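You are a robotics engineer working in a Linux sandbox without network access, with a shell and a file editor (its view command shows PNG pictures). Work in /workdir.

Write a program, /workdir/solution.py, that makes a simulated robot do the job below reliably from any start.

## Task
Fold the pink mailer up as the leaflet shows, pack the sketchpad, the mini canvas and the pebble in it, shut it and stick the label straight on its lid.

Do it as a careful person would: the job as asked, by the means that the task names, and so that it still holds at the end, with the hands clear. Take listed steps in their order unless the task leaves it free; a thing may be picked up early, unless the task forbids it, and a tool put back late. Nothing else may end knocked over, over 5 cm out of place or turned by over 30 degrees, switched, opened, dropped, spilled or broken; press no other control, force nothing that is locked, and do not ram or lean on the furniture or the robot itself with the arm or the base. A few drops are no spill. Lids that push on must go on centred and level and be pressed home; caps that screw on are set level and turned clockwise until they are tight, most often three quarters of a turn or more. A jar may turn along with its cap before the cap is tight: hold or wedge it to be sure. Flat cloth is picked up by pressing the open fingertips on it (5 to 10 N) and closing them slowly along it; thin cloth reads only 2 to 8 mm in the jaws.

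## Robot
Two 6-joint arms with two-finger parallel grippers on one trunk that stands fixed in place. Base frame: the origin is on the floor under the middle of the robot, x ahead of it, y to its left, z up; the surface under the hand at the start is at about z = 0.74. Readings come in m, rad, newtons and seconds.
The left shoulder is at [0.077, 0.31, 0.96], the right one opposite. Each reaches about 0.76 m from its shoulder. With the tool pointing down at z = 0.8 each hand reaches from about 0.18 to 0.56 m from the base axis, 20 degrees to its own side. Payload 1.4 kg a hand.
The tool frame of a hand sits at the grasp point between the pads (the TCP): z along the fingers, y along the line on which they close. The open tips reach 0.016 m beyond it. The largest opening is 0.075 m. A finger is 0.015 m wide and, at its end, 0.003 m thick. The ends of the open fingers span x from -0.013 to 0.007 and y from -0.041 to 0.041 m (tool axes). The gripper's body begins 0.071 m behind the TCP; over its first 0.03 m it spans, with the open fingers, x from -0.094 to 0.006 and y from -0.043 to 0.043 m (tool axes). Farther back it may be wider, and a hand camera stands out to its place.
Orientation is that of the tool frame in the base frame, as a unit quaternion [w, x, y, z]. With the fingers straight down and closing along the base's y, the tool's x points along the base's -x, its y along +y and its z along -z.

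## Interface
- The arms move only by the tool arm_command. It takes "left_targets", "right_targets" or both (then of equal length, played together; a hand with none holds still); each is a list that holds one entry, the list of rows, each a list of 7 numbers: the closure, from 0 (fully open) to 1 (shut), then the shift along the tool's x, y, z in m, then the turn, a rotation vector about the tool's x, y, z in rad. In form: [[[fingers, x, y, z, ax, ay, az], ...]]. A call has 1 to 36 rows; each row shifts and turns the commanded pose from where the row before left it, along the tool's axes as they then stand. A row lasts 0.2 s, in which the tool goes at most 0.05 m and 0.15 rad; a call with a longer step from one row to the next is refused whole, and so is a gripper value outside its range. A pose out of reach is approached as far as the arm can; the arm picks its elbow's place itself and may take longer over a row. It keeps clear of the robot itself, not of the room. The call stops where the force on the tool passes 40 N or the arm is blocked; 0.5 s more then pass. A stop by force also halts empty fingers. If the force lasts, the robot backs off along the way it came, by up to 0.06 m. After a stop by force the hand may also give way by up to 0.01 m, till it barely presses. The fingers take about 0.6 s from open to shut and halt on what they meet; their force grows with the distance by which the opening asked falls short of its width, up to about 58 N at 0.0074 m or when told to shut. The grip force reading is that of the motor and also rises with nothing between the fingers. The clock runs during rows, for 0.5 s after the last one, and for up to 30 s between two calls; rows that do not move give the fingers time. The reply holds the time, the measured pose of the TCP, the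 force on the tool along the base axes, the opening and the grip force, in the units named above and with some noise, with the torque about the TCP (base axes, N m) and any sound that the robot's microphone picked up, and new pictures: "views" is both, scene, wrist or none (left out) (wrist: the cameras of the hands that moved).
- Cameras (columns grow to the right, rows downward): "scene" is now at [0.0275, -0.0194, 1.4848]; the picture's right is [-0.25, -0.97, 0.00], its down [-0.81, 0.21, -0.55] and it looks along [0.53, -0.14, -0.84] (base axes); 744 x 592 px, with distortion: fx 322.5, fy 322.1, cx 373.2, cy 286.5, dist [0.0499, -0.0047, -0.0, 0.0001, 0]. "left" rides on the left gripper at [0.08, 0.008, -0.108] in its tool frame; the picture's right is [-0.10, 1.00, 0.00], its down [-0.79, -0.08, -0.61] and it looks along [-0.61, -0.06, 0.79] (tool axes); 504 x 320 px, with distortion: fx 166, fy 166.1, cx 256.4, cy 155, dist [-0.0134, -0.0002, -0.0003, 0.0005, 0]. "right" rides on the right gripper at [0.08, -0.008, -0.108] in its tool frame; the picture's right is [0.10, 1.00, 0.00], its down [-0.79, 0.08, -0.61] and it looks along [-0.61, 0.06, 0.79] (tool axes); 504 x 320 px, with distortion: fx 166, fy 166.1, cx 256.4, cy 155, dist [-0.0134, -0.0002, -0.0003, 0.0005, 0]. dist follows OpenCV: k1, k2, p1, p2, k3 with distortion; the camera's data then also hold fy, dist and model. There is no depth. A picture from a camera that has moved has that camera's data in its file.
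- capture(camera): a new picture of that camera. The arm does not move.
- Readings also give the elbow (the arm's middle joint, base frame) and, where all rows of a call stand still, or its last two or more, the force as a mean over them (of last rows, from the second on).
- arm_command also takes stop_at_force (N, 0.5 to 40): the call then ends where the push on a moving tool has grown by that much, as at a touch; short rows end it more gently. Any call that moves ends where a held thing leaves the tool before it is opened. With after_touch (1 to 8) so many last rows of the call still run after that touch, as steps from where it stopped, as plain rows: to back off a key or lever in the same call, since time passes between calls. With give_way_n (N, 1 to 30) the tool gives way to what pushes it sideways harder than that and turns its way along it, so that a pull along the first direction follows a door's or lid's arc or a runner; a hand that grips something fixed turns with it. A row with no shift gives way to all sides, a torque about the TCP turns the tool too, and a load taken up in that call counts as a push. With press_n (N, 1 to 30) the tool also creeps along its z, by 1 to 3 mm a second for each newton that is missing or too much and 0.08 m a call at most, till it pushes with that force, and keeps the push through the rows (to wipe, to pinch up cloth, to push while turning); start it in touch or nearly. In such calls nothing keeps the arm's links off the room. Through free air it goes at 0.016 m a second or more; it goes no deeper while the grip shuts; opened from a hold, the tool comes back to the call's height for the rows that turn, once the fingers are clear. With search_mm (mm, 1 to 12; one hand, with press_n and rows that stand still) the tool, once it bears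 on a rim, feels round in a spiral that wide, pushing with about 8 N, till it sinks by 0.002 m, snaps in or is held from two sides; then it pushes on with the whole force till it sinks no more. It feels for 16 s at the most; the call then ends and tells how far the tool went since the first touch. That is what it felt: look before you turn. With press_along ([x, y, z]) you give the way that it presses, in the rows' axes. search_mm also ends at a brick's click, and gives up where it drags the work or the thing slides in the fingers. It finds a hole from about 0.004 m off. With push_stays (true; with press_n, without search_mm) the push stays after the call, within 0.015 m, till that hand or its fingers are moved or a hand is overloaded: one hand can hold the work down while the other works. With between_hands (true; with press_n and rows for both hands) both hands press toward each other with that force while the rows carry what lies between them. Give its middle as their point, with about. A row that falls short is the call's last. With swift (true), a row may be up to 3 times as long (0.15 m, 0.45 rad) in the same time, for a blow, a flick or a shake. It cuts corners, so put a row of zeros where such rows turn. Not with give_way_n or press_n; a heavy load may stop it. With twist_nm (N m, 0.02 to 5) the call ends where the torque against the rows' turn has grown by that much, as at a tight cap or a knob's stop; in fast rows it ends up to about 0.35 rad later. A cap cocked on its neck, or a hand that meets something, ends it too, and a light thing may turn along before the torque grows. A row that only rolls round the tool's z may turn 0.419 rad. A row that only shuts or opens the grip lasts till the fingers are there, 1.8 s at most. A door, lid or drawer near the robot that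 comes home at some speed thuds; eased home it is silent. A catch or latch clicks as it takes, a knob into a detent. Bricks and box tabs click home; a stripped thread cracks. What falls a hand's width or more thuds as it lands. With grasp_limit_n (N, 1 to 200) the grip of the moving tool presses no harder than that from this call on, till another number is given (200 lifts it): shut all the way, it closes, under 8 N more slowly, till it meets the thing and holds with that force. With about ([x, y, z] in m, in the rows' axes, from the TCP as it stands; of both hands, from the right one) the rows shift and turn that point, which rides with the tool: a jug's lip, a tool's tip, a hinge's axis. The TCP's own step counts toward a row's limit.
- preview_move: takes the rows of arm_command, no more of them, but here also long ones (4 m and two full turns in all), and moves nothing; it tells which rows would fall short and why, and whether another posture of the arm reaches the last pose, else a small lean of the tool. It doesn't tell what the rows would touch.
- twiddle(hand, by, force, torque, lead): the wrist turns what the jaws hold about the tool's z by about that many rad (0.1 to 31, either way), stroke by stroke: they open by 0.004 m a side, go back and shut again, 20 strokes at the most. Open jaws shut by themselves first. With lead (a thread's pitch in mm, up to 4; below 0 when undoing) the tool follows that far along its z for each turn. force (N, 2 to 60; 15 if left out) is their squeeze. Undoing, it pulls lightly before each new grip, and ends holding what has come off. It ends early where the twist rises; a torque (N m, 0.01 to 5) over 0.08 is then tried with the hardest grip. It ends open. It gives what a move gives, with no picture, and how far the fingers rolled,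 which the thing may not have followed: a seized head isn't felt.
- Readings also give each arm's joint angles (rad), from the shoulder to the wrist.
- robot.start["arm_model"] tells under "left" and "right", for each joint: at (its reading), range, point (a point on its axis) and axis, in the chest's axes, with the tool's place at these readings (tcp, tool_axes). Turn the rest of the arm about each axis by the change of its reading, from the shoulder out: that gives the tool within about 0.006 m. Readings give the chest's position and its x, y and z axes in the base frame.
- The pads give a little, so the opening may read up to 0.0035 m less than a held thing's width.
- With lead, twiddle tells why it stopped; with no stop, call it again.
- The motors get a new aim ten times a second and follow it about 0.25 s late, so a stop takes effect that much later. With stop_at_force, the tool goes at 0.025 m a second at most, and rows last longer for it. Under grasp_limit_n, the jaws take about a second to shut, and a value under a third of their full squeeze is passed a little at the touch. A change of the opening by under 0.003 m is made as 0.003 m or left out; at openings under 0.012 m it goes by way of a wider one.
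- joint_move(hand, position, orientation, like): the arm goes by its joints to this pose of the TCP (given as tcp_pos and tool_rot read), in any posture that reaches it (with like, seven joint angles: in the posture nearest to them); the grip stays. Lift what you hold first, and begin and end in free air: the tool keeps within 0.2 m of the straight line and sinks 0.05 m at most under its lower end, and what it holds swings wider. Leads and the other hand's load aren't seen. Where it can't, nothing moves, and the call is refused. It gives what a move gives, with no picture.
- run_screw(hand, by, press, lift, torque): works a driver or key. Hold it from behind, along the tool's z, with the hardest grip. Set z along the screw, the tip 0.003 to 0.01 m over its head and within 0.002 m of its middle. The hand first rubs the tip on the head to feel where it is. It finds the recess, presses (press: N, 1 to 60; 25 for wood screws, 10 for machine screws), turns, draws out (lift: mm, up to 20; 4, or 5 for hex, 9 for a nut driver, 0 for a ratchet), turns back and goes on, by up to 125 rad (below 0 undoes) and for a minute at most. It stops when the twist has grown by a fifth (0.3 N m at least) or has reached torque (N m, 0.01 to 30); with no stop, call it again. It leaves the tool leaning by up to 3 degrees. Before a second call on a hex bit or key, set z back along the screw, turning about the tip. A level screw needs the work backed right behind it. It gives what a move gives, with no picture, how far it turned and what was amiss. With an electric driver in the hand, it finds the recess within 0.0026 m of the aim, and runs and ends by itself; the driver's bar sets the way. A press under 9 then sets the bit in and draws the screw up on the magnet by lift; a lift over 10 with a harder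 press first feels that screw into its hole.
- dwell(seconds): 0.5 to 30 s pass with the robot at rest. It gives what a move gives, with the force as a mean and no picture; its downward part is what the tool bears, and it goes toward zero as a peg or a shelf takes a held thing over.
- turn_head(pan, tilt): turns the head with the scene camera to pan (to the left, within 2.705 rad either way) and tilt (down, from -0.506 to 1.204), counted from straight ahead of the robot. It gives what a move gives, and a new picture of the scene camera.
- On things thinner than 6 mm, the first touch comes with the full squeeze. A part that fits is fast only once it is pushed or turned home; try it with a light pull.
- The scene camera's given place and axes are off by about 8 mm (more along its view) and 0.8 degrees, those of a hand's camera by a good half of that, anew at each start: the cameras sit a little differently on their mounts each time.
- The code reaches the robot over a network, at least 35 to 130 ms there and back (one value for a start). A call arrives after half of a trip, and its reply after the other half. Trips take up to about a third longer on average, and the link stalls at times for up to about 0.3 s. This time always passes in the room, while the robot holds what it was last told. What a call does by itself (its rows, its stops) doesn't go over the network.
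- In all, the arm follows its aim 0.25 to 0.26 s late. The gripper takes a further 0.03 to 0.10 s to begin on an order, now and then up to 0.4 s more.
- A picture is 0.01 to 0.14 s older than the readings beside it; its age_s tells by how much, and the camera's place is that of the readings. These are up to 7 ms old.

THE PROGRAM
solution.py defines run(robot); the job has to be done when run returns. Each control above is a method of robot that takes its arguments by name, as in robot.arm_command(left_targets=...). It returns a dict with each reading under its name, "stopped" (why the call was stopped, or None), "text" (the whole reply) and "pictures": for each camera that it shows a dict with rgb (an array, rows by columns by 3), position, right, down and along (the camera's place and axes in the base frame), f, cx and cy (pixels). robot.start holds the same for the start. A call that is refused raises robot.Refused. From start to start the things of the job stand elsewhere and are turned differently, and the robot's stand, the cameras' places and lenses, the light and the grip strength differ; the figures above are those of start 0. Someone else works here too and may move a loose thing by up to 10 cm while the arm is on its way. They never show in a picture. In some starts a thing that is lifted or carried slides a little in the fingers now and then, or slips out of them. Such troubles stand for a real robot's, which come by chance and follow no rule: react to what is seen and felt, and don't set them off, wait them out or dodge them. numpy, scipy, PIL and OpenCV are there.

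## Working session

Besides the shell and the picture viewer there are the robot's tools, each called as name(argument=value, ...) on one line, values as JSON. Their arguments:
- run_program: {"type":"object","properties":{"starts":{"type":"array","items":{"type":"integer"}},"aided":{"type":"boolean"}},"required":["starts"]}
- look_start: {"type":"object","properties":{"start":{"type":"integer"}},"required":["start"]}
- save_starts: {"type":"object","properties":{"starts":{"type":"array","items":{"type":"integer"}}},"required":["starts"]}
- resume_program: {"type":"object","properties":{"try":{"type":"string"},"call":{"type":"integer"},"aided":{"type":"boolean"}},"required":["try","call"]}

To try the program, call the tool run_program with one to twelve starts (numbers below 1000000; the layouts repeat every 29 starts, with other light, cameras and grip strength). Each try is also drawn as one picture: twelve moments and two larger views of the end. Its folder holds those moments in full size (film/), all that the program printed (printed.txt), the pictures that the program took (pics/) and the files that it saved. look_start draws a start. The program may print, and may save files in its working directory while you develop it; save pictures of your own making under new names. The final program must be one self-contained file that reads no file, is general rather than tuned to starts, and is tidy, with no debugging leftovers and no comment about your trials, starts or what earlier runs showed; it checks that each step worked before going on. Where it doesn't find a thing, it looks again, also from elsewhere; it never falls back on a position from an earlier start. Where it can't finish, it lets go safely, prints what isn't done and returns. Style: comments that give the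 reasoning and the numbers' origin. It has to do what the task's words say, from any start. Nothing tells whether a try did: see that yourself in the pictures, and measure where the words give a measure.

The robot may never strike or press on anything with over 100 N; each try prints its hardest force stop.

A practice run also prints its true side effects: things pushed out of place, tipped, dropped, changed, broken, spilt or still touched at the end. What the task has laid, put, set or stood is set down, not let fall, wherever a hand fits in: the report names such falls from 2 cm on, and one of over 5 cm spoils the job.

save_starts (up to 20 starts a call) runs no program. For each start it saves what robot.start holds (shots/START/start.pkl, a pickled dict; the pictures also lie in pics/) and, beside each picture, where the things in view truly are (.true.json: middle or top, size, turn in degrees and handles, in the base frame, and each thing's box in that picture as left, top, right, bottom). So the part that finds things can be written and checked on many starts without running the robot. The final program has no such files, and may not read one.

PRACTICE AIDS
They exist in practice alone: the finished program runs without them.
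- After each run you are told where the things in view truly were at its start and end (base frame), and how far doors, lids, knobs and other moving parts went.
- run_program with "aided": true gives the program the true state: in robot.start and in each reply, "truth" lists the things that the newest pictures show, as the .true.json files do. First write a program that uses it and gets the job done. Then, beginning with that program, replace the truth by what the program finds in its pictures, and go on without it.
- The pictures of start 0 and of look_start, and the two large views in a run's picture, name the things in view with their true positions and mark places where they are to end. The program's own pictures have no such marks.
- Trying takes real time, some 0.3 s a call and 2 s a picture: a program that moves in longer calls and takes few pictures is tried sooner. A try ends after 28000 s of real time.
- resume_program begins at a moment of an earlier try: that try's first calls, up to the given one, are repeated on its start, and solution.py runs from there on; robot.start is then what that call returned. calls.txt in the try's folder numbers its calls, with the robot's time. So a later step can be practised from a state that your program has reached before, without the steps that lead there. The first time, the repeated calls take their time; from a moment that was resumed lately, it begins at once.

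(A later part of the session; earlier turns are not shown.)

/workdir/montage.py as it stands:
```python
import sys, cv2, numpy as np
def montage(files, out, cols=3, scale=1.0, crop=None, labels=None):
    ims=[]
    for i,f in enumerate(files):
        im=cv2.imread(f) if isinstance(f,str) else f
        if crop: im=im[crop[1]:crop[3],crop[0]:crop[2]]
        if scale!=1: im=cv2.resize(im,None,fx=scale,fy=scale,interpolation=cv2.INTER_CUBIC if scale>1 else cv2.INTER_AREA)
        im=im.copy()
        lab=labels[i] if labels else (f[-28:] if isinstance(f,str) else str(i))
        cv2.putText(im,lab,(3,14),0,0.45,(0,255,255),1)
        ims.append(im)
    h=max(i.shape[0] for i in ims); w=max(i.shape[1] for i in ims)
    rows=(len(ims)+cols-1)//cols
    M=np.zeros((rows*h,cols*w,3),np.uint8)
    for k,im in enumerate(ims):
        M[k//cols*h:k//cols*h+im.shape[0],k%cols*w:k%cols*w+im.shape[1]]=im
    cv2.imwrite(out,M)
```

```bash
cd /workdir && cat src/place.py src/main.py src/dev.py
```

```text
# ------------------------------------------------------------------------------------- holding and moving the mailer

PITCHES = (0, -8, 8, -16, 16, -24, -32)      # a hand's lean towards the lid, the likelier ones first


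def withdraw(G, arm, gap, back):
    """Takes the push off, opens the jaws to that gap and draws the hand back along its fingers."""
    tcp = arm.aim.tcp
    G.move(arm, way_to(tcp, arm.aim.grip), way_to(tcp, gap), way_to(tcp @ pose(p=-back * UP), gap), squeeze=HARD)


def press(G, arm, force):
    G.move(arm, Way(arm.aim.tip, arm.aim.at, arm.aim.grip, downward(force)))


def on_wall(t, wall, y, z):
    """Y and Z of an ear's point that is y from its wall and z up it, when that wall is raised by so many degrees."""
    return t * (.059 + z * cos(wall) - y * sin(wall)), CARD / 2 + z * sin(wall) + y * cos(wall)


def on_ear(box, s, t, wall, pitch, up=0, opened=False, **pace):
    """The waypoint for a grip on an ear's middle. Open jaws straddle the ear where it leans at rest."""
    Y, Z = on_wall(t, wall, .036, .036)
    X = .0905 + opened * cos(box.angle[ear(t, s)]) * np.interp(wall, (0, 90), (.046, .034))
    return way(box.frame, [s * X, Y + up * sin(pitch), Z + up * cos(pitch)], FRONT, (0, pitch),
               gap=opened * np.interp(wall, (0, 90), (.05, .032)), **pace)


def confirm_grip(G, arm, what, least=.0006, most=.005):
    if not G.rehearsing and not least < arm.opening < most and not FAKE:
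        raise Trouble(what + ' is not in the jaws')


def at_side(box, s, Y, pitch, relief=0):
    """Makes waypoints for work on a side wall.

    The fingertips are at p and q, each given as (inwards from the wall's crease, up); the push slopes down from inwards.
    Well outside the wall the lid is no longer in the way, and the hand may pitch less by so many degrees.
    """
    def W(p, q, force=0, slope=90, **pace):
        a, b = ([s * (.0931 - inwards), Y, Z] for inwards, Z in (p, q))
        lean = 0, pitch + np.interp(q[0], (-.05, 0), (relief, 0))
        return pair(box.frame, a, b, FRONT, lean, push=force * np.array([-s * cos(slope), 0, -sin(slope)]), **pace)
    return W


def weigh_place(G, frame, least=.004):
    """Rehearses the mailer itself at a place: clear of other things, and with no more than a corner of its base off the table."""
    points = G.box.points(frame)
    G.need(cKDTree(G.desk.points).query(points, distance_upper_bound=.05)[0].min(), least, .025, 'the card meets things')
    G.need(min(map(G.desk.margin, apply(frame, spread_over(OUTLINES[0], 1)))), -.03, .015, "the table's edge")


def slide(G, arm, place):
    """Slides the mailer, which the hand holds, to a new place. The pads hold it rigidly, so it follows the hand."""
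    hand, goal = inv(G.box.frame) @ arm.aim.tip, on_table(*place)
    count = steps(arm.aim.tip, goal @ hand, .04, .2)
    tips = [between(arm.aim.tip, goal @ hand, (k + 1) / count) for k in range(count)]
    if G.rehearsing:
        for tip in tips:
            G.box.place = place_of(tip @ inv(hand))
            weigh_place(G, G.box.frame)
            G.move(arm, Way(tip, arm.aim.at, arm.aim.grip))
    else:
        press(G, arm, 0)
        before = inv(arm.tcp) @ G.box.frame
        G.move(arm, Way(tips[-1], arm.aim.at, arm.aim.grip, speed=.09, turn=.35))
        G.box.place = place_of(arm.tcp @ before)
        G.doubt[30:, 30:] += np.diag([.004, .004, 2]) ** 2
    G.box.place[2] = place[2] + wrap(G.box.place[2] - place[2])


def drag(G, arm, s, t, pitch, place):
    """Moves the blank by an ear that stands."""
    box, loose = G.box, {ear(t, s): 6, WALL[t]: 3}

    def W(*height_and_jaws, **pace):
        return on_ear(box, s, t, box.angle[WALL[t]] - t * box.angle['base'], pitch, *height_and_jaws, **pace)

    G.jump(arm, W(.06, True, wait=1))
    look(G, arm, .006, loose)
    G.move(arm, W(.03, True), W(0, True, speed=.08), W(wait=1))
    confirm_grip(G, arm, 'the ear')
    slide(G, arm, place)
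    G.move(arm, W(0, True), W(.06, True, wait=1))
    look(G, arm, .006, loose)


def on_side(box, s, pitch, Z, gap, **pace):
    """The waypoint astride a locked side wall, which is 9.8 mm thick, near its front, out of the lid's way."""
    return at_side(box, s, -.022, pitch)([.0034 + gap / 2, Z], [.0034 - gap / 2, Z], share=.5, **pace)


def side_release(G, arm, s, pitch):
    W = functools.partial(on_side, G.box, s, pitch)
    return lambda: G.move(arm, W(.04, .0098, grip=0), W(.04, .03), W(.12, .035))


def hold_side(G, arm, s, pitch):
    W = functools.partial(on_side, G.box, s, pitch)
    if arm.hold == (s, pitch):
        return
    G.release(G.other(arm))
    G.jump(arm, W(.11, .045, wait=1))
    look(G, arm, .008, {'lid': 3, ('wing', s): 3})
    card = G.box.points()
    G.need(hand_gap(W(.04, .02).tcp, .02, card[card[:, 2] > TABLE + .08]), -.003, .006, 'the lid')
    G.move(arm, W(.08, .035), W(.04, .035, speed=.1), W(.04, .0098, grip=0, wait=2))
    confirm_grip(G, arm, 'the side wall', .004, .016)
    arm.hold, arm.let_go = (s, pitch), side_release(G, arm, s, pitch)


def carry(G, arm, s, pitch, place):
    hold_side(G, arm, s, pitch)
    slide(G, arm, place)
    G.release(arm)


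def remoteness(place, other):
    """How far apart two places of the mailer are; 5 cm count as much as 25 degrees."""
    return length((np.asarray(place) - other) / (.05, .05, 25))


def transfer(G, goal):
    """Brings the mailer to a place, in stages if one grip doesn't reach all the way."""
    for _ in range(3):
        here = G.box.place
        if remoteness(here, goal) < .4:
            return
        if G.box.locked:
            step, grips = carry, [(G.arms[s > 0], s, pitch) for pitch in (-30, -22, -38, -44) for s in G.box.locked]
        else:
            step, grips = drag, [(arm, s, t, pitch) for pitch in (-8, -20, 5) for t in (1, -1) for s in (1, -1)
                                 for arm in G.arms[::-1] if G.box.angle[ear(t, s)] > 55 and (t > 0 or G.box.angle['base'] < 5)]
        stages = [here + np.multiply(share, goal - here) for share in (1, (1, 1, .4), (.4, .4, 1), .5, (1, 0, .5), (0, 1, .5))]
        G.do(step, [(*grip, stage) for stage in stages for grip in grips],
             [2 * (stage is not stages[0]) + .3 * remoteness(stage, goal) + .7 * k / len(grips)
              for stage in stages for k in range(len(grips))])
    G.need(1 - remoteness(G.box.place, goal), 0, .5, 'the mailer can not be brought there')


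def places_near(G, wish):
    """Places for the mailer and their costs, which grow with the distance from the wish; staying put saves a move."""
    places = [wish + np.array(d) for d in itertools.product((-.06, -.04, -.02, 0, .02, .04), np.arange(-.24, .07, .03),
                                                            np.arange(-45, 46, 9))]
    return [G.box.place] + places, np.array([.35 * remoteness(G.box.place, wish) - .4]
                                            + [.35 * remoteness(place, wish) for place in places])


def make_room(G, wish, work):
    """Brings the mailer to the place nearest to the wish that gives room for some work."""
    def work_at(G, place):
        G.box.place = place
        work(G)

    def bring_there(G, place):
        if place is not G.box.place:
            weigh_place(G, on_table(*place))
        G.need(G.ease_of(work_at, place, floor=G.floor), 0, 1, G.why)
        transfer(G, place)

    places, costs = places_near(G, wish)
    transfer(G, *G.choose(bring_there, [(place,) for place in places], costs))


def arrange(G, wish, work):
    make_room(G, wish, work)
    work(G)


def with_holder(G, s, wish, work, pitches=(-35, -42, -28)):
    """The same for work during which the other hand holds the side s; that hand also brings the box there."""
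    arm = G.arms[s > 0]

    def hold_there(G, pitch, place):
        hold_side(G, arm, s, pitch)
        if remoteness(place, G.box.place) > .2:
            slide(G, arm, place)
        press(G, arm, 8)
        work(G)

    def hold_it(G):
        G.do(hold_there, [(pitch, G.box.place) for pitch in pitches])

    places, costs = places_near(G, wish)
    try:
        best = G.choose(hold_there, [(pitch, place) for pitch in pitches for place in places],
                        np.concatenate([costs + .25 * k for k in range(len(pitches))]))
    except Trouble:
        return arrange(G, wish, hold_it)
    hold_there(G, *best)


# ----------------------------------------------------------------------------------------------------------- the job

def next_step(G):
    """The first thing that the state of the job still calls for: (what it is, how often it may be tried, the step).

    The places wished for are those at which both arms reach that step best.
    """
    box = G.box
    if -1 not in box.locked:
        if flat_jobs(box):
            return 'creasing the blank', 16, crease_blank
        if not hooked(box, -1):
            return 'raising the left flap', 4, lambda G: arrange(G, (.42, -.15, -85), hook_left)
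        if not creased(box, -1):
            return 'creasing the left flap', 4, lambda G: arrange(G, (.42, -.15, -90), lambda G: crease_side(G, -1, G.arms))
        if box.angle['front'] < 28:
            return 'raising the front wall', 5, lambda G: arrange(G, (.425, -.14, -80), raise_front)
        return 'locking the left side', 5, lambda G: arrange(G, (.4, -.12, -128), lock_left)
    if 1 not in box.locked:
        return 'locking the right side', 6, lambda G: with_holder(G, -1, (.42, -.15, -90), lock_right, (-25, -32))
    for name in GOODS:
        if name in G.desk.things:
            return 'packing the ' + name, 8, lambda G: pack_goods(G, name)
    if box.angle['lid'] < 80:
        if box.angle['tuck'] < 30:
            return 'folding the tuck flap', 4, lambda G: with_holder(G, 1, (.44, -.18, -80), tuck_in)
        for s, wish in ((-1, (.375, -.08, -90)), (1, (.385, -.1, -103))):
            if box.angle['wing', s] < 85:
                return 'folding the wings', 8, lambda G: with_holder(G, -s, wish, lambda G: wing_in(G, s))
        return 'shutting the lid', 4, shut_for_label
    if 'label' in G.desk.things:
        return 'laying the label', 4, lambda G: label_box(G, label_grips(G))
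    if not G.labelled:
        return 'pressing the label on', 3, press_label
    return None


def let_go(G):
    """Takes both hands off whatever they hold or touch."""
    for arm in G.arms:
        try:
            if arm.load and holds_goods(G, arm):
                arm.rebase(0)
                G.move(arm, way_to(pose(p=.05 * UP) @ arm.tcp, 0))
                arm.put_back()
            elif arm.let_go:
                G.release(arm)
            elif apply(arm.tcp, TIP)[2] < TABLE + .17:
                arm.rebase(arm.grip)
                withdraw(G, arm, min(OPEN, arm.opening + .02), .05)
        except Trouble as trouble:
            print('  letting go:', trouble)
        arm.load = 0
    G.desk.heed()


def regroup(G):
    """After trouble: lets go, and finds out anew where the mailer is and how it has been left."""
    let_go(G)
    box = G.box
    if not box.locked and box.angle['front'] > 12:
        # Walls that no hand holds any more have fallen back, and the blank may have rocked onto its lid.
        front = min(box.angle['front'], 42)
        box.expect({**box.loose, 'front': 8, 'back': 8, 'base': 5},
                   *[{**guess, 'front': front, 'back': back, 'base': base}
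                     for back, base in ((40, 0), (35, 35), (20, 20), (0, 0)) for guess in box.guesses])
    box.bend(box.guesses[0])
    find_mailer(G, 60)
    x, y, _ = box.place
    G.do(overview, [(G.right, x - dx, y - dy, lean) for dy in (.12, .2) for dx in (.05, .1) for lean in (-20, 0)])
    check(G, G.right)


def run(robot):
    G, tries, lost = Rig(robot), collections.Counter(), survey
    G, tries, lost = begin(G, tries, lost)  #dev
    while True:
        what, allowed, step = ('looking round', 12, lost) if lost else next_step(G) or (None, 0, None)
        G.mark(what, tries, lost)  #dev
        if step is None:
            for arm in G.arms:
                G.park(arm)
            return print('done')
        tries[what] += 1
        if tries[what] > allowed:
            let_go(G)
            return print('not done: stuck at', what)
        G.heard = ''
        try:
            step(G)
            lost = None
        except Trouble as trouble:
            print(f'{what}: {trouble}')
            lost = lost or regroup
import pickle, time, builtins, os
_LOG=open('log.txt','w'); _T0=time.time(); INFO={}; FAKE=False; STATE=None; STOP_AT=None; SAY=True; LOST_MAX=99
def print(*a):
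    _LOG.write(' '.join(str(x) for x in a)+'\n'); _LOG.flush()
def f3(v, k=1000): return '[' + ' '.join('%.0f' % (k * x) for x in v) + ']'
TRUE={'front wall':'front','back wall':'back','lid':'lid','tuck flap':'tuck'}
for _w,_s in(('left',-1),('right',1)):
    for _a,_b in {'front ear':'front ear','back ear':'back ear','outer wall':'outer','wall top':'top','inner wall':'inner','lid wing':'wing'}.items(): TRUE[_w+' '+_a]=(_b,_s)
def short(n): return n if isinstance(n,str) else 'LR'[n[1]>0]+''.join(w[0] for w in n[0].split())
class Rec:
    def __init__(S,robot):
        S._r=robot; S.start=robot.start; S.Refused=robot.Refused; S._f=open('rec.pkl','wb'); S.tr={}; S.n=0; S.t=0; S.fresh=set(); S._log('start',{},robot.start)
    def _log(S,n,k,r):
        d={a:b for a,b in r.items() if a!='pictures'}; S.t=r.get('t',S.t)
        d['pictures']={c:{a:b for a,b in p.items() if a!='rgb'} for c,p in r.get('pictures',{}).items()}
        for t in r.get('truth') or []: S.tr[t['name']]=t
        if d['pictures']: S.fresh={TRUE[t['name'][12:]] for t in r.get('truth') or [] if t['name'][12:] in TRUE}
        if not FAKE: pickle.dump((S.n,n,k,d),S._f); S._f.flush()
    def __getattr__(S,n):
        f=getattr(S._r,n)
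        def g(**k):
            r=f(**k); S.n+=1; S._log(n,k,r); return r
        return g
def true_angles(G): return {TRUE[k[12:]]:t['now'] for k,t in G.robot.tr.items() if k[12:] in TRUE and 'now' in t}
def true_place(G):
    m=G.robot.tr.get('pink mailer'); return None if m is None else np.array([*m['centre'][:2],m['yaw']])
def trace(G,a,reply):
    M=G.box.frame; R=M[:3,:3].T; tip=apply(a.tcp,a.aim.at)
    snd=[l for l in reply['text'].split('\n') if not l.startswith(('t:','left','right','chest','head'))]
    print(' .%d'%G.robot.n,a.side[0],f3(apply(inv(M),tip)),'e',f3(R@a.lag),f3(R@rotvec(a.tcp[:3,:3]@a.aim.tip[:3,:3].T),57.3),'F',f3(R@reply[a.side+'_force'],1),'g%.1f/%.0f'%(a.opening*1000,reply[a.side+'_finger_force']),' '.join(snd)[:130])
def _arg(a):
    if isinstance(a,Arm): return a.side[0].upper()
    if callable(a): return a.__name__
    if isinstance(a,(np.ndarray,tuple)): return '('+' '.join(map(_arg,a))+')'
    return a if isinstance(a,str) else '%.3g'%a
def trace_choice(G,step,best):
    if G.rehearsing: return
    e=G.ease_of(step,*best); print('>',step.__name__,*map(_arg,best),*(['ease %.2f'%(e-G.slack),G.why] if e<1 else []),'SLACK'*(G.slack>0))
def trace_route(G,arm,route,most):
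    if most<-.004: print('ROUTE',arm.side,G.robot.n,'%.0f mm'%(most*1000),len(set(route)))
def trace_look(G,arm,view,fit,loose,good,d9):
    ta=true_angles(G); m=true_place(G); b=G.box; fresh=G.robot.fresh
    d=f3(b.place*[1,1,.001]) if m is None else 'dm[%.0f %.0f %.0f]'%((b.place[0]-m[0])*1000,(b.place[1]-m[1])*1000,wrap(b.place[2]-m[2]))
    print('look%d'%G.robot.n,'s' if arm is None else arm.side[0],'' if good else 'BAD','%d/%d'%(fit.hits,fit.misses),d,'d'+f3(d9[6:]*[1,1,.001]),
          ' '.join('%s=%.0f'%(short(n),b.angle[n])+('(%.0f)'%ta[n] if n in fresh else '') for n in NAMES if n in loose or (n in fresh and abs(ta[n]-b.angle[n])>7)))
    im=cv2.resize(view.rgb[...,::-1].astype(np.uint8),None,fx=1.5,fy=1.5,interpolation=cv2.INTER_CUBIC)
    for p,h,ms in zip(*INFO.get((fit.hits,fit.misses),([],[],[]))): cv2.circle(im,tuple(np.round(((p+.5)*1.5-.5)*16).astype(int).tolist()),16,(0,255,255) if h else (0,0,255) if ms else (255,0,0),-1,cv2.LINE_AA,4)
    INFO.clear(); cv2.imwrite('look%03d.jpg'%G.robot.n,im)
def trace_find(view,name,top,share):
    t=_G[0].robot.tr.get(name) if _G else None
    print('find',_G[0].robot.n if _G else '',name,'%.2f'%share,f3(top[:3,3]),'%.0f'%heading_of(top),'' if t is None else 'err'+f3(top[:2,3]-t['centre'][:2])+'%.0f'%wrap(heading_of(top)-t['yaw'],90))
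def trace_chart(G,rgb,grid):
    im=np.ascontiguousarray(rgb[...,::-1].astype(np.uint8)); px=lambda P:np.round((np.asarray(P)[:,:2]-grid[0,0])/.005).astype(np.int32)
    cv2.polylines(im,[px(G.desk.outline)],True,(255,255,255),1)
    for n,c in G.desk.clouds.items():
        for p in px(c): cv2.circle(im,tuple(p.tolist()),0,{'leaflet':(255,0,0),'board':(0,255,255),'clutter':(0,0,255)}.get(n,(255,0,255)),-1)
    cv2.imwrite('chart.png',np.rot90(im[:,50:250])[:,::-1])
def _say(G,txt,*arms):
    if G.rehearsing or FAKE or not SAY or not G.robot.tr: return
    o={}
    for a in arms:
        G.robot.capture(camera=a.side); ta=true_angles(G); o.update({short(n):round(ta[n]) for n in G.robot.fresh if abs(ta[n]-G.box.angle[n])>4})
    m=G.robot.tr['pink mailer']; print(txt,' '.join('%s=%s'%kv for kv in sorted(o.items())),'dm'+f3((true_place(G)-G.box.place)*[1,1,.001]),'tilt %d'%m['tilt'] if m['tilt']>1 else '')
Rig.say=_say
_G=[]; _MK=open('marks.pkl','wb')
class Stop(Exception): pass
def _mark(G,name,tries=None,lost=None):
    if G.rehearsing: return
    arms=[{k:(vars(v) if k=='aim' else None if k in('let_go','put_back') else v) for k,v in vars(a).items()} for a in G.arms]
    extra={k:v for k,v in vars(G).items() if k not in('robot','left','right','arms','box','desk')}
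    pickle.dump(dict(name=name,n=G.robot.n,arms=arms,box=vars(G.box),desk=vars(G.desk),extra=extra,tr=G.robot.tr,tries=dict(tries or {}),lost=lost and lost.__name__),_MK); _MK.flush()
    print('== %s | call %d t %.0f real %.0f'%(name,G.robot.n,G.robot.t,time.time()-_T0),f3(G.box.place*[1,1,.001]))
    if STOP_AT and name and STOP_AT in name: raise Stop
    if lost and tries['looking round']>=LOST_MAX: raise Stop
Rig.mark=_mark
_Rig_init=Rig.__init__
def _init(G,robot):
    global FAKE
    FAKE=type(robot).__name__=='Fake'
    if STATE:
        pic=dict(rgb=np.zeros((9,9,3)),along=[0,0,1],right=[1,0,0],position=[0,0,0],f=1,cx=1,cy=1)
        robot.start['pictures']=dict(left=pic,right=pic)
        for d in STATE['arms']:
            robot.start.setdefault(d['side']+'_opening',d['opening']); robot.start.setdefault(d['side']+'_joint angles',np.insert(d['q'],2,0))
    _Rig_init(G,Rec(robot)); _G.append(G)
Rig.__init__=_init
def begin(G,tries,lost):
    if STATE:
        for a,d in zip(G.arms,STATE['arms']):
            vars(a).update(d); a.aim=Way(None,TIP,0); vars(a.aim).update(d['aim'])
            if FAKE: G.robot._r.T[a.side]=a.told
            if a.hold: a.let_go=side_release(G,a,*a.hold)
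        vars(G.box).update(STATE['box']); vars(G.desk).update(STATE['desk']); vars(G).update(STATE['extra']); G.robot.tr=dict(STATE['tr'],**({} if FAKE else G.robot.tr))
        G.robot.n=STATE['n']; lost=STATE['lost'] and globals()[STATE['lost']]
    return G,tries,lost
def fake_survey(G):
    if G.desk.outline is not None: return
    t=G.robot.tr; G.box.place=true_place(G); view=View(G.robot.start['pictures']['scene'])
    for n,k in KINDS.items(): G.desk.note(n,pose(spin(t[n]['yaw']),[*t[n]['centre'][:2],TABLE+(LABEL_HEIGHT if n=='label' else BOARD+k.height)]))
    G.desk.board=G.desk.things['label']@pose(p=[0,-.069,0]); chart_table(G,view)
    x0=G.desk.outline[:,0].min(); G.desk.outline=np.float32([[x0,-.9],[x0,G.desk.outline[:,1].max()],[1,G.desk.outline[:,1].max()],[1,-.9]])
    G.desk.put('board',apply(G.desk.board,block(.16,.36,-.076,-.075,step=.015)))
    G.desk.put('leaflet',[(x0+.47,y,TABLE+z) for y in np.arange(-.4,.1,.015) for z in np.arange(0,.3,.04)])
    G.desk.put('clutter',[(x,-.68,TABLE+z) for x in np.arange(.3,.8,.015) for z in (0,.05)])
_run=run
def run(robot):
    import traceback
    try: _run(robot)
    except Stop: pass
    except Exception: print('CRASH',traceback.format_exc()[-900:])
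def trace_packed(G,arm,name):
    if G.rehearsing or FAKE or not G.robot.tr: return
    G.robot.capture(camera=arm.side); t=G.robot.tr; M=on_table(*true_place(G))
    print('packed',name,f3(apply(inv(M),t[name]['centre'])),'%.0f'%wrap(t[name]['yaw']-heading_of(M),90),'tilt %d'%t[name].get('tilt',0))
def trace_label(G,flat,seen):
    t=G.robot.tr.get('label'); s=inv(G.box.frame)@seen
    print('label flat',f3(flat[:3,3]),'%.1f'%wrap(heading_of(flat),180),'seen',f3(s[:3,3]),'%.1f'%wrap(heading_of(s),180),'tilt %.0f'%np.degrees(np.arccos(s[2,2])),
          *(['true',f3(apply(inv(on_table(*true_place(G))),t['centre'])),'%.1f'%wrap(t['yaw']-true_place(G)[2],180),t.get('tilt')] if t else []))
```

```bash
cd /workdir && cat lg.sh; cat lab.py; R=runs/068_start7 W=150 ./lg.sh 128 185
```

```text
#!/bin/bash
# lg.sh [N]: the newest run's log without the per-move lines; lg.sh A B: per-move lines of calls A..B
cd /workdir; r=${R:-$(ls -d runs/*|tail -1)}
if [ $# = 2 ]; then awk -v a=$1 -v b=$2 '/^ \./{n=substr($1,2)+0} n>=a&&n<=b' $r/log.txt | cut -c1-${W:-130}
else grep -v '^ \.' $r/log.txt | cut -c1-${W:-150} | tail -n ${1:-200}; fi
"""offline helpers: pictures of runs with their truth"""
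import glob,json,pickle,re,sys,time,os
_d=os.getcwd(); os.makedirs('/tmp/lab',exist_ok=True); os.chdir('/tmp/lab')
exec(compile(''.join(open(f'/workdir/src/{f}.py').read() for f in 'kin model motion sight desk place fold pack shut label main dev'.split() if os.path.exists(f'/workdir/src/{f}.py')),'lab_src','exec'))
os.chdir(_d); print=builtins.print
from montage import montage
np.set_printoptions(precision=2,suppress=True,linewidth=150)
def records(path):
    f=open(path,'rb'); o=[]
    while True:
        try: o.append(pickle.load(f))
        except EOFError: return o
def pic(fn):
    c=json.load(open(fn.replace('.png','.json'))); c['rgb']=cv2.imread(fn)[...,::-1].copy(); return c
def truth(i):
    return {x['name']:x for c in ['scene','left','right'] for x in json.load(open(f'/workdir/shots/{i}/pics/000_{c}.true.json'))['things']}
def rig_at(run,n=None):
    """the rig as it was at a mark of that run"""
    m=[m for m in records(run+'/marks.pkl') if n is None or m['n']<=n][-1]
    G=Rig.__new__(Rig); vars(G).update(m['extra']); G.box=Mailer((0,0,0)); vars(G.box).update(m['box']); G.desk=Desk(); vars(G.desk).update(m['desk'])
    G.arms=G.left,G.right=Arm.__new__(Arm),Arm.__new__(Arm)
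    for a,d in zip(G.arms,m['arms']): vars(a).update(d); a.aim=Way(None,TIP,0); vars(a.aim).update(d['aim'])
    G.robot=type('R',(),dict(tr=m['tr'],n=m['n'],fresh=set()))(); return G
def dry_at(i,name,k=0):
    """the rig at a mark of a dry run"""
    n=[m['n'] for m in records(f'/workdir/dry/{i}/marks.pkl') if m['name'] and name in m['name']][k]
    return rig_at(f'/workdir/dry/{i}',n)
def area(G,work,xs,ys,yaws,clear=False):
    """a map of ease (0-9) or of the first letter of what is in the way"""
    code={'out of reach':'r','a joint ends':'j','the wrist is singular':'w','the trunk':'t','the other arm':'a','the table':'T','other things':'o','the mailer':'m','the card meets things':'c',"the table's edge":'e'}
    if clear: G.desk.clouds={}; G.desk.put('x',[(2,2,2)]); G.desk.outline=np.float32([[0,-1],[0,1],[1,1],[1,-1]])
    for a in G.arms: a.let_go=a.hold=None
    def at(G,p):
        for a in G.arms: G.park(a)
        G.box.place=np.array(p,float); weigh_place(G,G.box.frame); work(G)
    print('yaw '+' '.join(('x=%.2f'%x).ljust(len(ys)) for x in xs),'y',ys[0],ys[-1])
    for yaw in yaws:
        row=[]
        for x in xs:
            s=''
            for y in ys:
                e=G.ease_of(at,(x,y,yaw)); s+=str(min(9,int(e*10))) if e>0 else code.get(G.why,'?')
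            row.append(s.ljust(6))
        print('%4d'%yaw,*row)
def history(run,name,a=0,b=9999):
    """true angle of a panel whenever it changed"""
    o=[];last=None
    for n,_,_,d in records(run+'/rec.pkl'):
        for t in d.get('truth') or []:
            if t['name']=='pink mailer '+name and a<=n<=b and (last is None or abs(t['now']-last)>1.5): last=t['now']; o.append('%d:%.0f'%(n,last))
    return ' '.join(o)
def text(run,n): return ' | '.join(l for l in [r for r in records(run+'/rec.pkl') if r[0]==n][0][3]['text'].split('\n') if not l.startswith(('t:','left_','right_','chest','head')))
 .129 r [101 -66 51] e [-1 -1 -1] [-0 0 0] F [-1 -1 0] g42.6/0 
 .130 r [104 -70 112] e [1 1 0] [-0 -0 0] F [-0 -1 0] g42.6/0 
look131 r  395/23 dm[-2 4 1] d[1 -1 0] front=37(37) Rfe=75(73)
== locking the left side | call 131 t 307 real 456 [415 -169 -70]
> bring_there (0.4 -0.09 -119) ease 0.40 the other arm 
> drag R 1 1 -8 (0.4 -0.09 -119) 
 .132 r [103 89 98] e [-2 2 1] [0 0 0] F [-1 -3 0] g49.6/0 
look133 r  245/18 dm[-1 5 1] d[0 1 0] back=-1(-0) Rbe=72(72)
 .134 r [92 100 43] e [2 4 6] [1 -0 0] F [1 2 2] g2.1/56 
 .135 r [92 99 42] e [1 3 5] [1 -0 0] F [-1 -1 -0] g2.1/56 
 .136 r [56 14 43] e [3 8 6] [2 -1 0] F [1 1 2] g2.1/56 
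 .137 r [102 89 97] e [-2 2 0] [0 0 -0] F [0 0 -0] g49.8/0 
look138 r  247/19 dm[-1 5 -0] d[-1 -3 1] back=-1(0) Rbe=73(73)
> hold_base L -0.015 -0.025 (-12 -27) 
 .139 r [434 33 229] e [-1 1 -1] [0 0 0] F [1 1 0] g49.8/0 
 .140 l [-15 -26 94] e [0 -1 0] [-0 -0 -0] F [-1 -2 1] g0.0/38 
 .141 l [-14 -32 1] e [1 -7 -3] [-1 0 -0] F [-1 -0 17] g0.0/38 
> raise_wall R 1 1 20 -42 1 ease 0.27 the other arm 
 .142 r [103 93 98] e [-1 2 1] [1 -0 0] F [1 0 -0] g49.8/0 
look143 r  247/19 dm[-1 5 -0] d[1 -0 -0] back=-1(0) Rbe=73(73)
 .144 r [103 103 72] e [-1 2 0] [0 0 0] F [0 -2 -1] g49.8/0 
 .145 r [91 97 38] e [1 1 2] [-0 -0 -0] F [2 -2 -0] g2.1/56 
 .146 r [91 46 50] e [1 1 -1] [-0 0 0] F [-0 1 6] g2.1/56 
stroke Rbe=88 back=62 dm[1 -6 -1] 
 .148 r [104 80 44] e [1 -1 -4] [-1 -0 0] F [-1 1 0] g46.2/0 
look149 r  151/50 dm[0 4 0] d[1 -2 -1] back=22(22) Rbe=73(73)
 .150 r [92 79 49] e [1 -1 1] [-1 -0 -0] F [2 -1 1] g2.1/56 
 .151 r [90 27 40] e [-0 -0 -1] [-0 -0 0] F [-1 2 3] g2.1/56 
stroke Rbe=88 back=83 dm[-0 -6 -1] 
 .153 r [104 68 48] e [1 -1 -4] [-1 -0 -0] F [-0 1 1] g42.8/0 
look154 r  160/38 dm[-0 4 0] d[-1 -2 -1] back=34(34) Rbe=73(73)
 .155 r [92 69 51] e [1 -0 0] [-0 -0 -1] F [3 -1 0] g2.1/56 
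 .156 l [-16 -24 95] e [-1 1 1] [0 0 -0] F [0 0 -1] g0.0/39 
 .157 l [-421 -442 230] e [-0 0 0] [-0 0 -0] F [0 -1 -1] g0.0/38 
 .158 r [90 20 33] e [-0 0 -1] [-1 0 1] F [1 2 10] g2.1/56 
stroke Rbe=88 back=92 dm[-1 -4 -1] 
> hold_ear L -1 -33 
 .160 l [-101 -16 95] e [-0 -1 -1] [-0 -0 0] F [0 -1 1] g32.5/0 
look161 l  199/59 dm[-3 5 1] d[-4 1 -0] front=37 back=91(92) lid=1 Lbe=75(74) Lo=2
 .162 l [-91 20 39] e [-0 -2 2] [-0 0 -1] F [-1 -1 1] g1.9/56 
 .163 l [-90 17 34] e [0 -3 -0] [-1 -0 -1] F [1 4 12] g2.1/56 
> capture R 1 12 
 .164 r [90 -19 129] e [-1 0 1] [0 1 0] F [1 -1 -0] g31.9/0 
 .165 r [98 -100 95] e [1 -0 -3] [-0 -0 0] F [-0 0 0] g65.7/0 
look166 r  222/35 dm[-3 5 1] d[1 1 -0] front=36 back=91(92) Lbe=75(90) Lo=2(12) Rfe=72(72) Rbe=86
 .167 r [97 -35 60] e [3 -2 -2] [-1 -1 0] F [2 -1 8] g65.7/0 
one Lbe=90 Lo=12 Rfe=88 dm[3 -5 -1] 
 .169 r [92 1 58] e [-0 1 -3] [0 0 0] F [5 -1 9] g61.0/1 the right forearm leant on something, up to 11 N
> roll_side L -1 -38 44 ease 0.88 the other arm 
 .170 l [-95 -27 112] e [1 0 1] [0 0 -0] F [1 2 -0] g32.1/0 the right forearm leant on something, up to 10 N
 .171 l [-184 -14 85] e [-1 1 0] [1 1 -0] F [0 -0 1] g40.1/0 
look172 l  227/56 dm[-3 7 1] d[1 3 0] front=89 back=89(90) Lo=9(11) Lt=50(52) Li=17(12) Rfe=86(95)
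 .173 l [-143 -14 64] e [-5 1 -8] [0 1 0] F [-2 2 -2] g40.3/0 
rest Lfe=74 Lo=17 Ro=11 dm[3 -13 -3] tilt 11
 .175 l [-98 2 38] e [-5 17 22] [4 1 1] F [-1 1 3] g0.0/43 
shut Lbe=89 Lfe=90 Lo=88 Rbe=70 Rfe=69 dm[3 -25 -8] 
 .177 l [-94 -13 123] e [-1 2 3] [0 0 -0] F [0 0 0] g40.5/0 
look178 l BAD 42/83 dm[-14 27 13] d[-4 -14 -7] Lfe=81(74) Lo=90(47) Lt=90(46) Li=90(13) Rfe=86(61) Rbe=86(65)
locking the left side: the mailer is not as it was thought to be
== looking round | call 178 t 415 real 609 [405 -91 -120]
 .179 l [-95 -37 163] e [-1 -0 -4] [-0 -0 0] F [0 1 1] g60.4/0 
 .180 r [110 0 140] e [-1 0 -0] [0 0 0] F [1 -1 -0] g74.9/0 
 .181 l [-417 -440 229] e [0 0 -1] [-1 -0 -0] F [-1 1 1] g60.4/0 
 .183 r [434 47 229] e [1 1 -1] [0 -0 0] F [1 0 1] g74.9/0 
look184 s  373/42 dm[-1 5 0] d[-3 5 -2] base=0 front=49 back=45 Lo=46 Lt=47 Li=12 Rfe=86(61) Rbe=86(73)
> overview R 0.367 -0.22 -20 
 .185 r [121 47 189] e [-1 1 -1] [0 -0 0] F [1 -1 0] g74.9/0 
look186 r  238/58 dm[-1 5 0] d[-0 -0 0] Rfe=86(61) Rbe=86(73)
look187 r  234/55 dm[-1 5 0] d[0 0 -0] base=0 front=48(50) back=46(47) Lo=45 Lt=48 Li=13 Rfe=86(61) Rbe=86(73)
== locking the left side | call 187 t 437 real 631 [417 -100 -134]
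> bring_there (0.4 -0.12 -119) ease 0.92 the other arm 
> drag R 1 1 -8 (0.4 -0.12 -119) 
```

```bash
cd /workdir && ls runs/068_start7 | tr '\n' ' ' | cut -c1-900; echo; ls runs/068_start7/pics | grep png | tr '\n' ' ' | cut -c1-1500; echo; cat montage.py; ls src_050; grep -n "def " src_050/fold.py
```

```text
calls.txt chart.png film film.png log.txt look005.jpg look007.jpg look010.jpg look014.jpg look020.jpg look022.jpg look028.jpg look030.jpg look044.jpg look046.jpg look060.jpg look062.jpg look076.jpg look078.jpg look092.jpg look096.jpg look098.jpg look102.jpg look109.jpg look112.jpg look117.jpg look119.jpg look125.jpg look131.jpg look133.jpg look138.jpg look143.jpg look149.jpg look154.jpg look161.jpg look166.jpg look172.jpg look178.jpg look184.jpg look186.jpg look187.jpg look189.jpg look194.jpg look199.jpg look207.jpg look212.jpg look220.jpg look222.jpg look223.jpg look228.jpg look236.jpg look241.jpg look249.jpg look251.jpg look252.jpg look257.jpg look265.jpg look270.jpg look278.jpg look280.jpg look281.jpg look286.jpg look294.jpg look299.jpg marks.pkl pics printed.txt rec.pkl solution.py 

000_left.png 000_right.png 000_scene.png 006_scene.png 009_left.png 013_right.png 016_scene.png 019_right.png 026_right.png 029_right.png 036_right.png 039_right.png 058_right.png 061_right.png 079_right.png 081_right.png 099_right.png 101_right.png 118_right.png 123_left.png 126_left.png 130_left.png 136_left.png 138_left.png 142_right.png 147_right.png 150_right.png 154_right.png 156_right.png 159_right.png 163_right.png 165_right.png 171_right.png 177_right.png 181_right.png 183_right.png 186_right.png 188_right.png 194_right.png 196_left.png 202_right.png 204_right.png 209_left.png 211_left.png 213_left.png 215_left.png 222_scene.png 224_right.png 225_right.png 227_right.png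 232_right.png 238_right.png 244_right.png 247_left.png 252_right.png 254_right.png 261_scene.png 263_right.png 264_right.png 269_right.png 276_right.png 278_left.png 283_right.png 286_right.png 292_scene.png 294_right.png 295_right.png 300_right.png 307_right.png 309_left.png 314_right.png 316_right.png 323_scene.png 325_right.png 326_right.png 331_right.png 338_right.png 340_left.png 345_right.png 347_right.png 

import sys, cv2, numpy as np
def montage(files, out, cols=3, scale=1.0, crop=None, labels=None):
    ims=[]
    for i,f in enumerate(files):
        im=cv2.imread(f) if isinstance(f,str) else f
        if crop: im=im[crop[1]:crop[3],crop[0]:crop[2]]
        if scale!=1: im=cv2.resize(im,None,fx=scale,fy=scale,interpolation=cv2.INTER_CUBIC if scale>1 else cv2.INTER_AREA)
        im=im.copy()
        lab=labels[i] if labels else (f[-28:] if isinstance(f,str) else str(i))
        cv2.putText(im,lab,(3,14),0,0.45,(0,255,255),1)
        ims.append(im)
    h=max(i.shape[0] for i in ims); w=max(i.shape[1] for i in ims)
    rows=(len(ims)+cols-1)//cols
    M=np.zeros((rows*h,cols*w,3),np.uint8)
    for k,im in enumerate(ims):
        M[k//cols*h:k//cols*h+im.shape[0],k%cols*w:k%cols*w+im.shape[1]]=im
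    cv2.imwrite(out,M)
dev.py
exp_fold.py
fold.py
fold_047.py
fold_049.py
kin.py
model.py
motion.py
shut.py
sight.py
5:def choose_straddle(G, M, s, x, y):
14:def straddler(M, s, x, y, pitch=0):
16:    def W(u, a, gap, z=0, press=0, share=1, **k):
23:def first_stroke(G, A, W, L, lean=58):
32:def unhand(G, A, W, lean):
37:def ratchet(G, A, W, L, robot, lean=58):
49:def overbend(G, A, W, a, robot):
55:def withdraw(G, A, gap, back):
61:def hold_base(G, A, x, lean, press=16):
67:def hook_flap(G, A, M, s, pitch, top=108):
68:    def W(u, z, lean, **k):
79:def on_wall(t, w, y, z):
85:def ear(t, s):
88:def rest_after(bend):
91:def on_ear(box, s, t, w, pitch, up=0, gap=0, **k):
97:def raise_wall(G, A, s, t, first, last, top=98, keep=False):
124:def hold_ear(G, A, s, pitch):
132:def ear_top(box, s, t, w, y=.024):
135:def landed(G, A, slack=.006):
139:def capture(G, A, s, tilt):
143:    def V(w, off=0, press=0, up=0, **k):
163:def on_flap(outer, top, inner, r):
169:def at_side(box, s, Y, pitch):
171:    def W(p, q, force=0, slope=90, **k):
176:def on_outer(outer, r=.0632, off=0):
180:def roll_side(G, A, s, Y, pitch):
210:def hold_side(G, A, s, Y, pitch, to=None):
222:def drag(G, A, s, t, pitch, to):
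234:def crease_top(G, A, s, Y, pitch, lean=36, deep=.001, force=30):
237:    def V(outer, total, gap, out=0, *a, **k):
257:def trimmed(G, A, w):
```

```bash
cd /workdir && sed -n 160,210p src_050/fold.py; cat src_050/fold_049.py | sed -n 1,200p | grep -n "roll_side" ; ls runs | tr '\n' ' '
```

```text
    G.say('both', A.side)
    box.angle.update({'front': 90, 'back': 90, ear(-1, s): 86, ear(1, s): 86, ear(-1, -s): 86, ear(1, -s): 86})

def on_flap(outer, top, inner, r):
    """(distance inwards from the side crease, height) of the inner wall's outer face, r from its crease."""
    d = lambda a: np.array([-cos(a), sin(a)])
    total = outer + top + inner
    return [0, .0015] + .0632 * d(outer) + .0068 * d(outer + top) + r * d(total) + .0015 * d(total - 90)

def at_side(box, s, Y, pitch):
    """Waypoints at a side wall: the fingertips at p and q (distance inwards from the wall, height), pushing at an angle below the level."""
    def W(p, q, force=0, slope=90, **k):
        a, b = ([s * (.0931 - d), Y, Z] for d, Z in (p, q))
        return pair(box.frame, a, b, FRONT, (0, pitch, 0), push=force * np.array([-s * cos(slope), 0, -sin(slope)]), **k)
    return W

def on_outer(outer, r=.0632, off=0):
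    """The same for a point r up the outer wall and off it outwards."""
    return [0, .0015] + r * np.array([-cos(outer), sin(outer)]) - off * np.array([sin(outer), cos(outer)])

def roll_side(G, A, s, Y, pitch):
    box = G.box
    W = at_side(box, s, Y, pitch)
    trail = lambda p, gap, lean, *a, **k: W(p, p - polar(gap, lean), *a, **k)
    under = lambda outer, r=.052, *a, **k: trail(on_outer(outer, r, .005), .001, np.interp(outer, (30, 100), (48, 25)), *a, grip=0, **k)
    o = box.angle['outer', s]
    G.jump(A, trail(np.array([-.1, .1]), .001, 45))
    G.move(A, trail(np.array([-.095, .06]), .04, 45, wait=1), squeeze=200)
    look(G, A, loose={'front': 4, 'back': 4, ('outer', s): 6, ('top', s): 4, ('inner', s): 4})
    o = box.angle['outer', s]
    G.move(A, trail(np.array([-.085, .012]), .001, 48), trail(np.array([-.075, .006]), .001, 48, speed=.04), trail(np.array([-.05, .006]), .001, 48, speed=.06),
           *[under(a, .05, 3, a - 90, speed=.08) for a in (25, 45, 65, 85, 102)])
    G.say('raised', A.side)
    G.move(A, under(70), under(45, .055), trail(np.array([-.06, .05]), .001, 42), trail(np.array([-.045, .072]), .04, 42, wait=1))
    G.say('rest', A.side)
    q = lambda q, gap, lean, *a, **k: W(q + polar(gap, lean), q, *a, **k)
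    G.move(A, q(on_outer(50, .056, .006), .04, 42, 2, 20, speed=.08), q(on_outer(70, .052, .002), .04, 40, 4, 10, speed=.08))
    G.say('seventy', A.side)
    G.move(A, q(on_outer(90, .05, .0015), .036, 35, 5, 20, speed=.08))
    G.say('up', A.side)
    G.move(A, q(on_outer(90, .044, .002), .036, 14, 4, 60, speed=.08), q(on_outer(90, .03, .002), .036, 0, 3, 90, speed=.08))
    G.say('over', A.side)
    G.move(A, q(on_outer(90, .016, .002), .036, 0, speed=.08), W([.0083, .016], [-.0015, .016], share=.8, grip=0, wait=3))
    G.say('shut', A.side)
    T = lambda Z, *a, **k: W([.007, Z], [.005, Z], *a, share=.5, grip=0, **k)
    G.move(A, W([.016, .016], [-.004, .016], share=.5, wait=1))
    G.move(A, W([.016, .082], [-.004, .082], share=.5), T(.082, wait=1), T(.069, speed=.03), T(.068, 20, wait=2), T(.069), T(.085))
    G.say('home', A.side)
    G.box.angle.update({(n, s): 90 for n in ('outer', 'top', 'inner', 'front ear', 'back ear')})

def hold_side(G, A, s, Y, pitch, to=None):
180:def roll_side(G, A, s, Y, pitch):
002_start13 003_start7 004_start7 005_start7 006_start7 007_start7 008_start7 009_start7 010_start7 011_start7 012_start4 013_start4 014_start4 015_start4 016_start4 017_start4 018_start4 019_start4 020_start4 021_start0 022_start0 023_start0 024_start0 025_start0 026_start0 026_start5 026_start7 027_start0 027_start13 027_start7 028_start7 029_start7 030_start7 031_start7 032_start7 033_start7 034_start7 035_start7 036_start7 037_start7 038_start7 039_start7 040_start7 041_start7 042_start7 043_start7 044_start7 045_start7 046_start7 047_start7 048_start7 049_start7 050_start7 051_start7 052_start7 053_start7 054_start7 055_start7 056_start7 057_start7 058_start7 059_start7 060_start7 061_start7 062_start7 063_start7 064_start7 065_start13 065_start15 065_start17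 065_start4 066_start13 066_start5 066_start7 067_start13 067_start16 067_start4 067_start7 068_start13 068_start16 068_start5 068_start7 068_start8 068_start9 
```

```bash
cd /workdir && python3 -c "
from montage import montage
r='runs/068_start7/pics/'
montage([r+f for f in ['204_right.png','209_left.png','211_left.png','213_left.png','215_left.png','196_left.png']],'m1.png',cols=3,scale=1.0)
"
```

```text
(no output)
```

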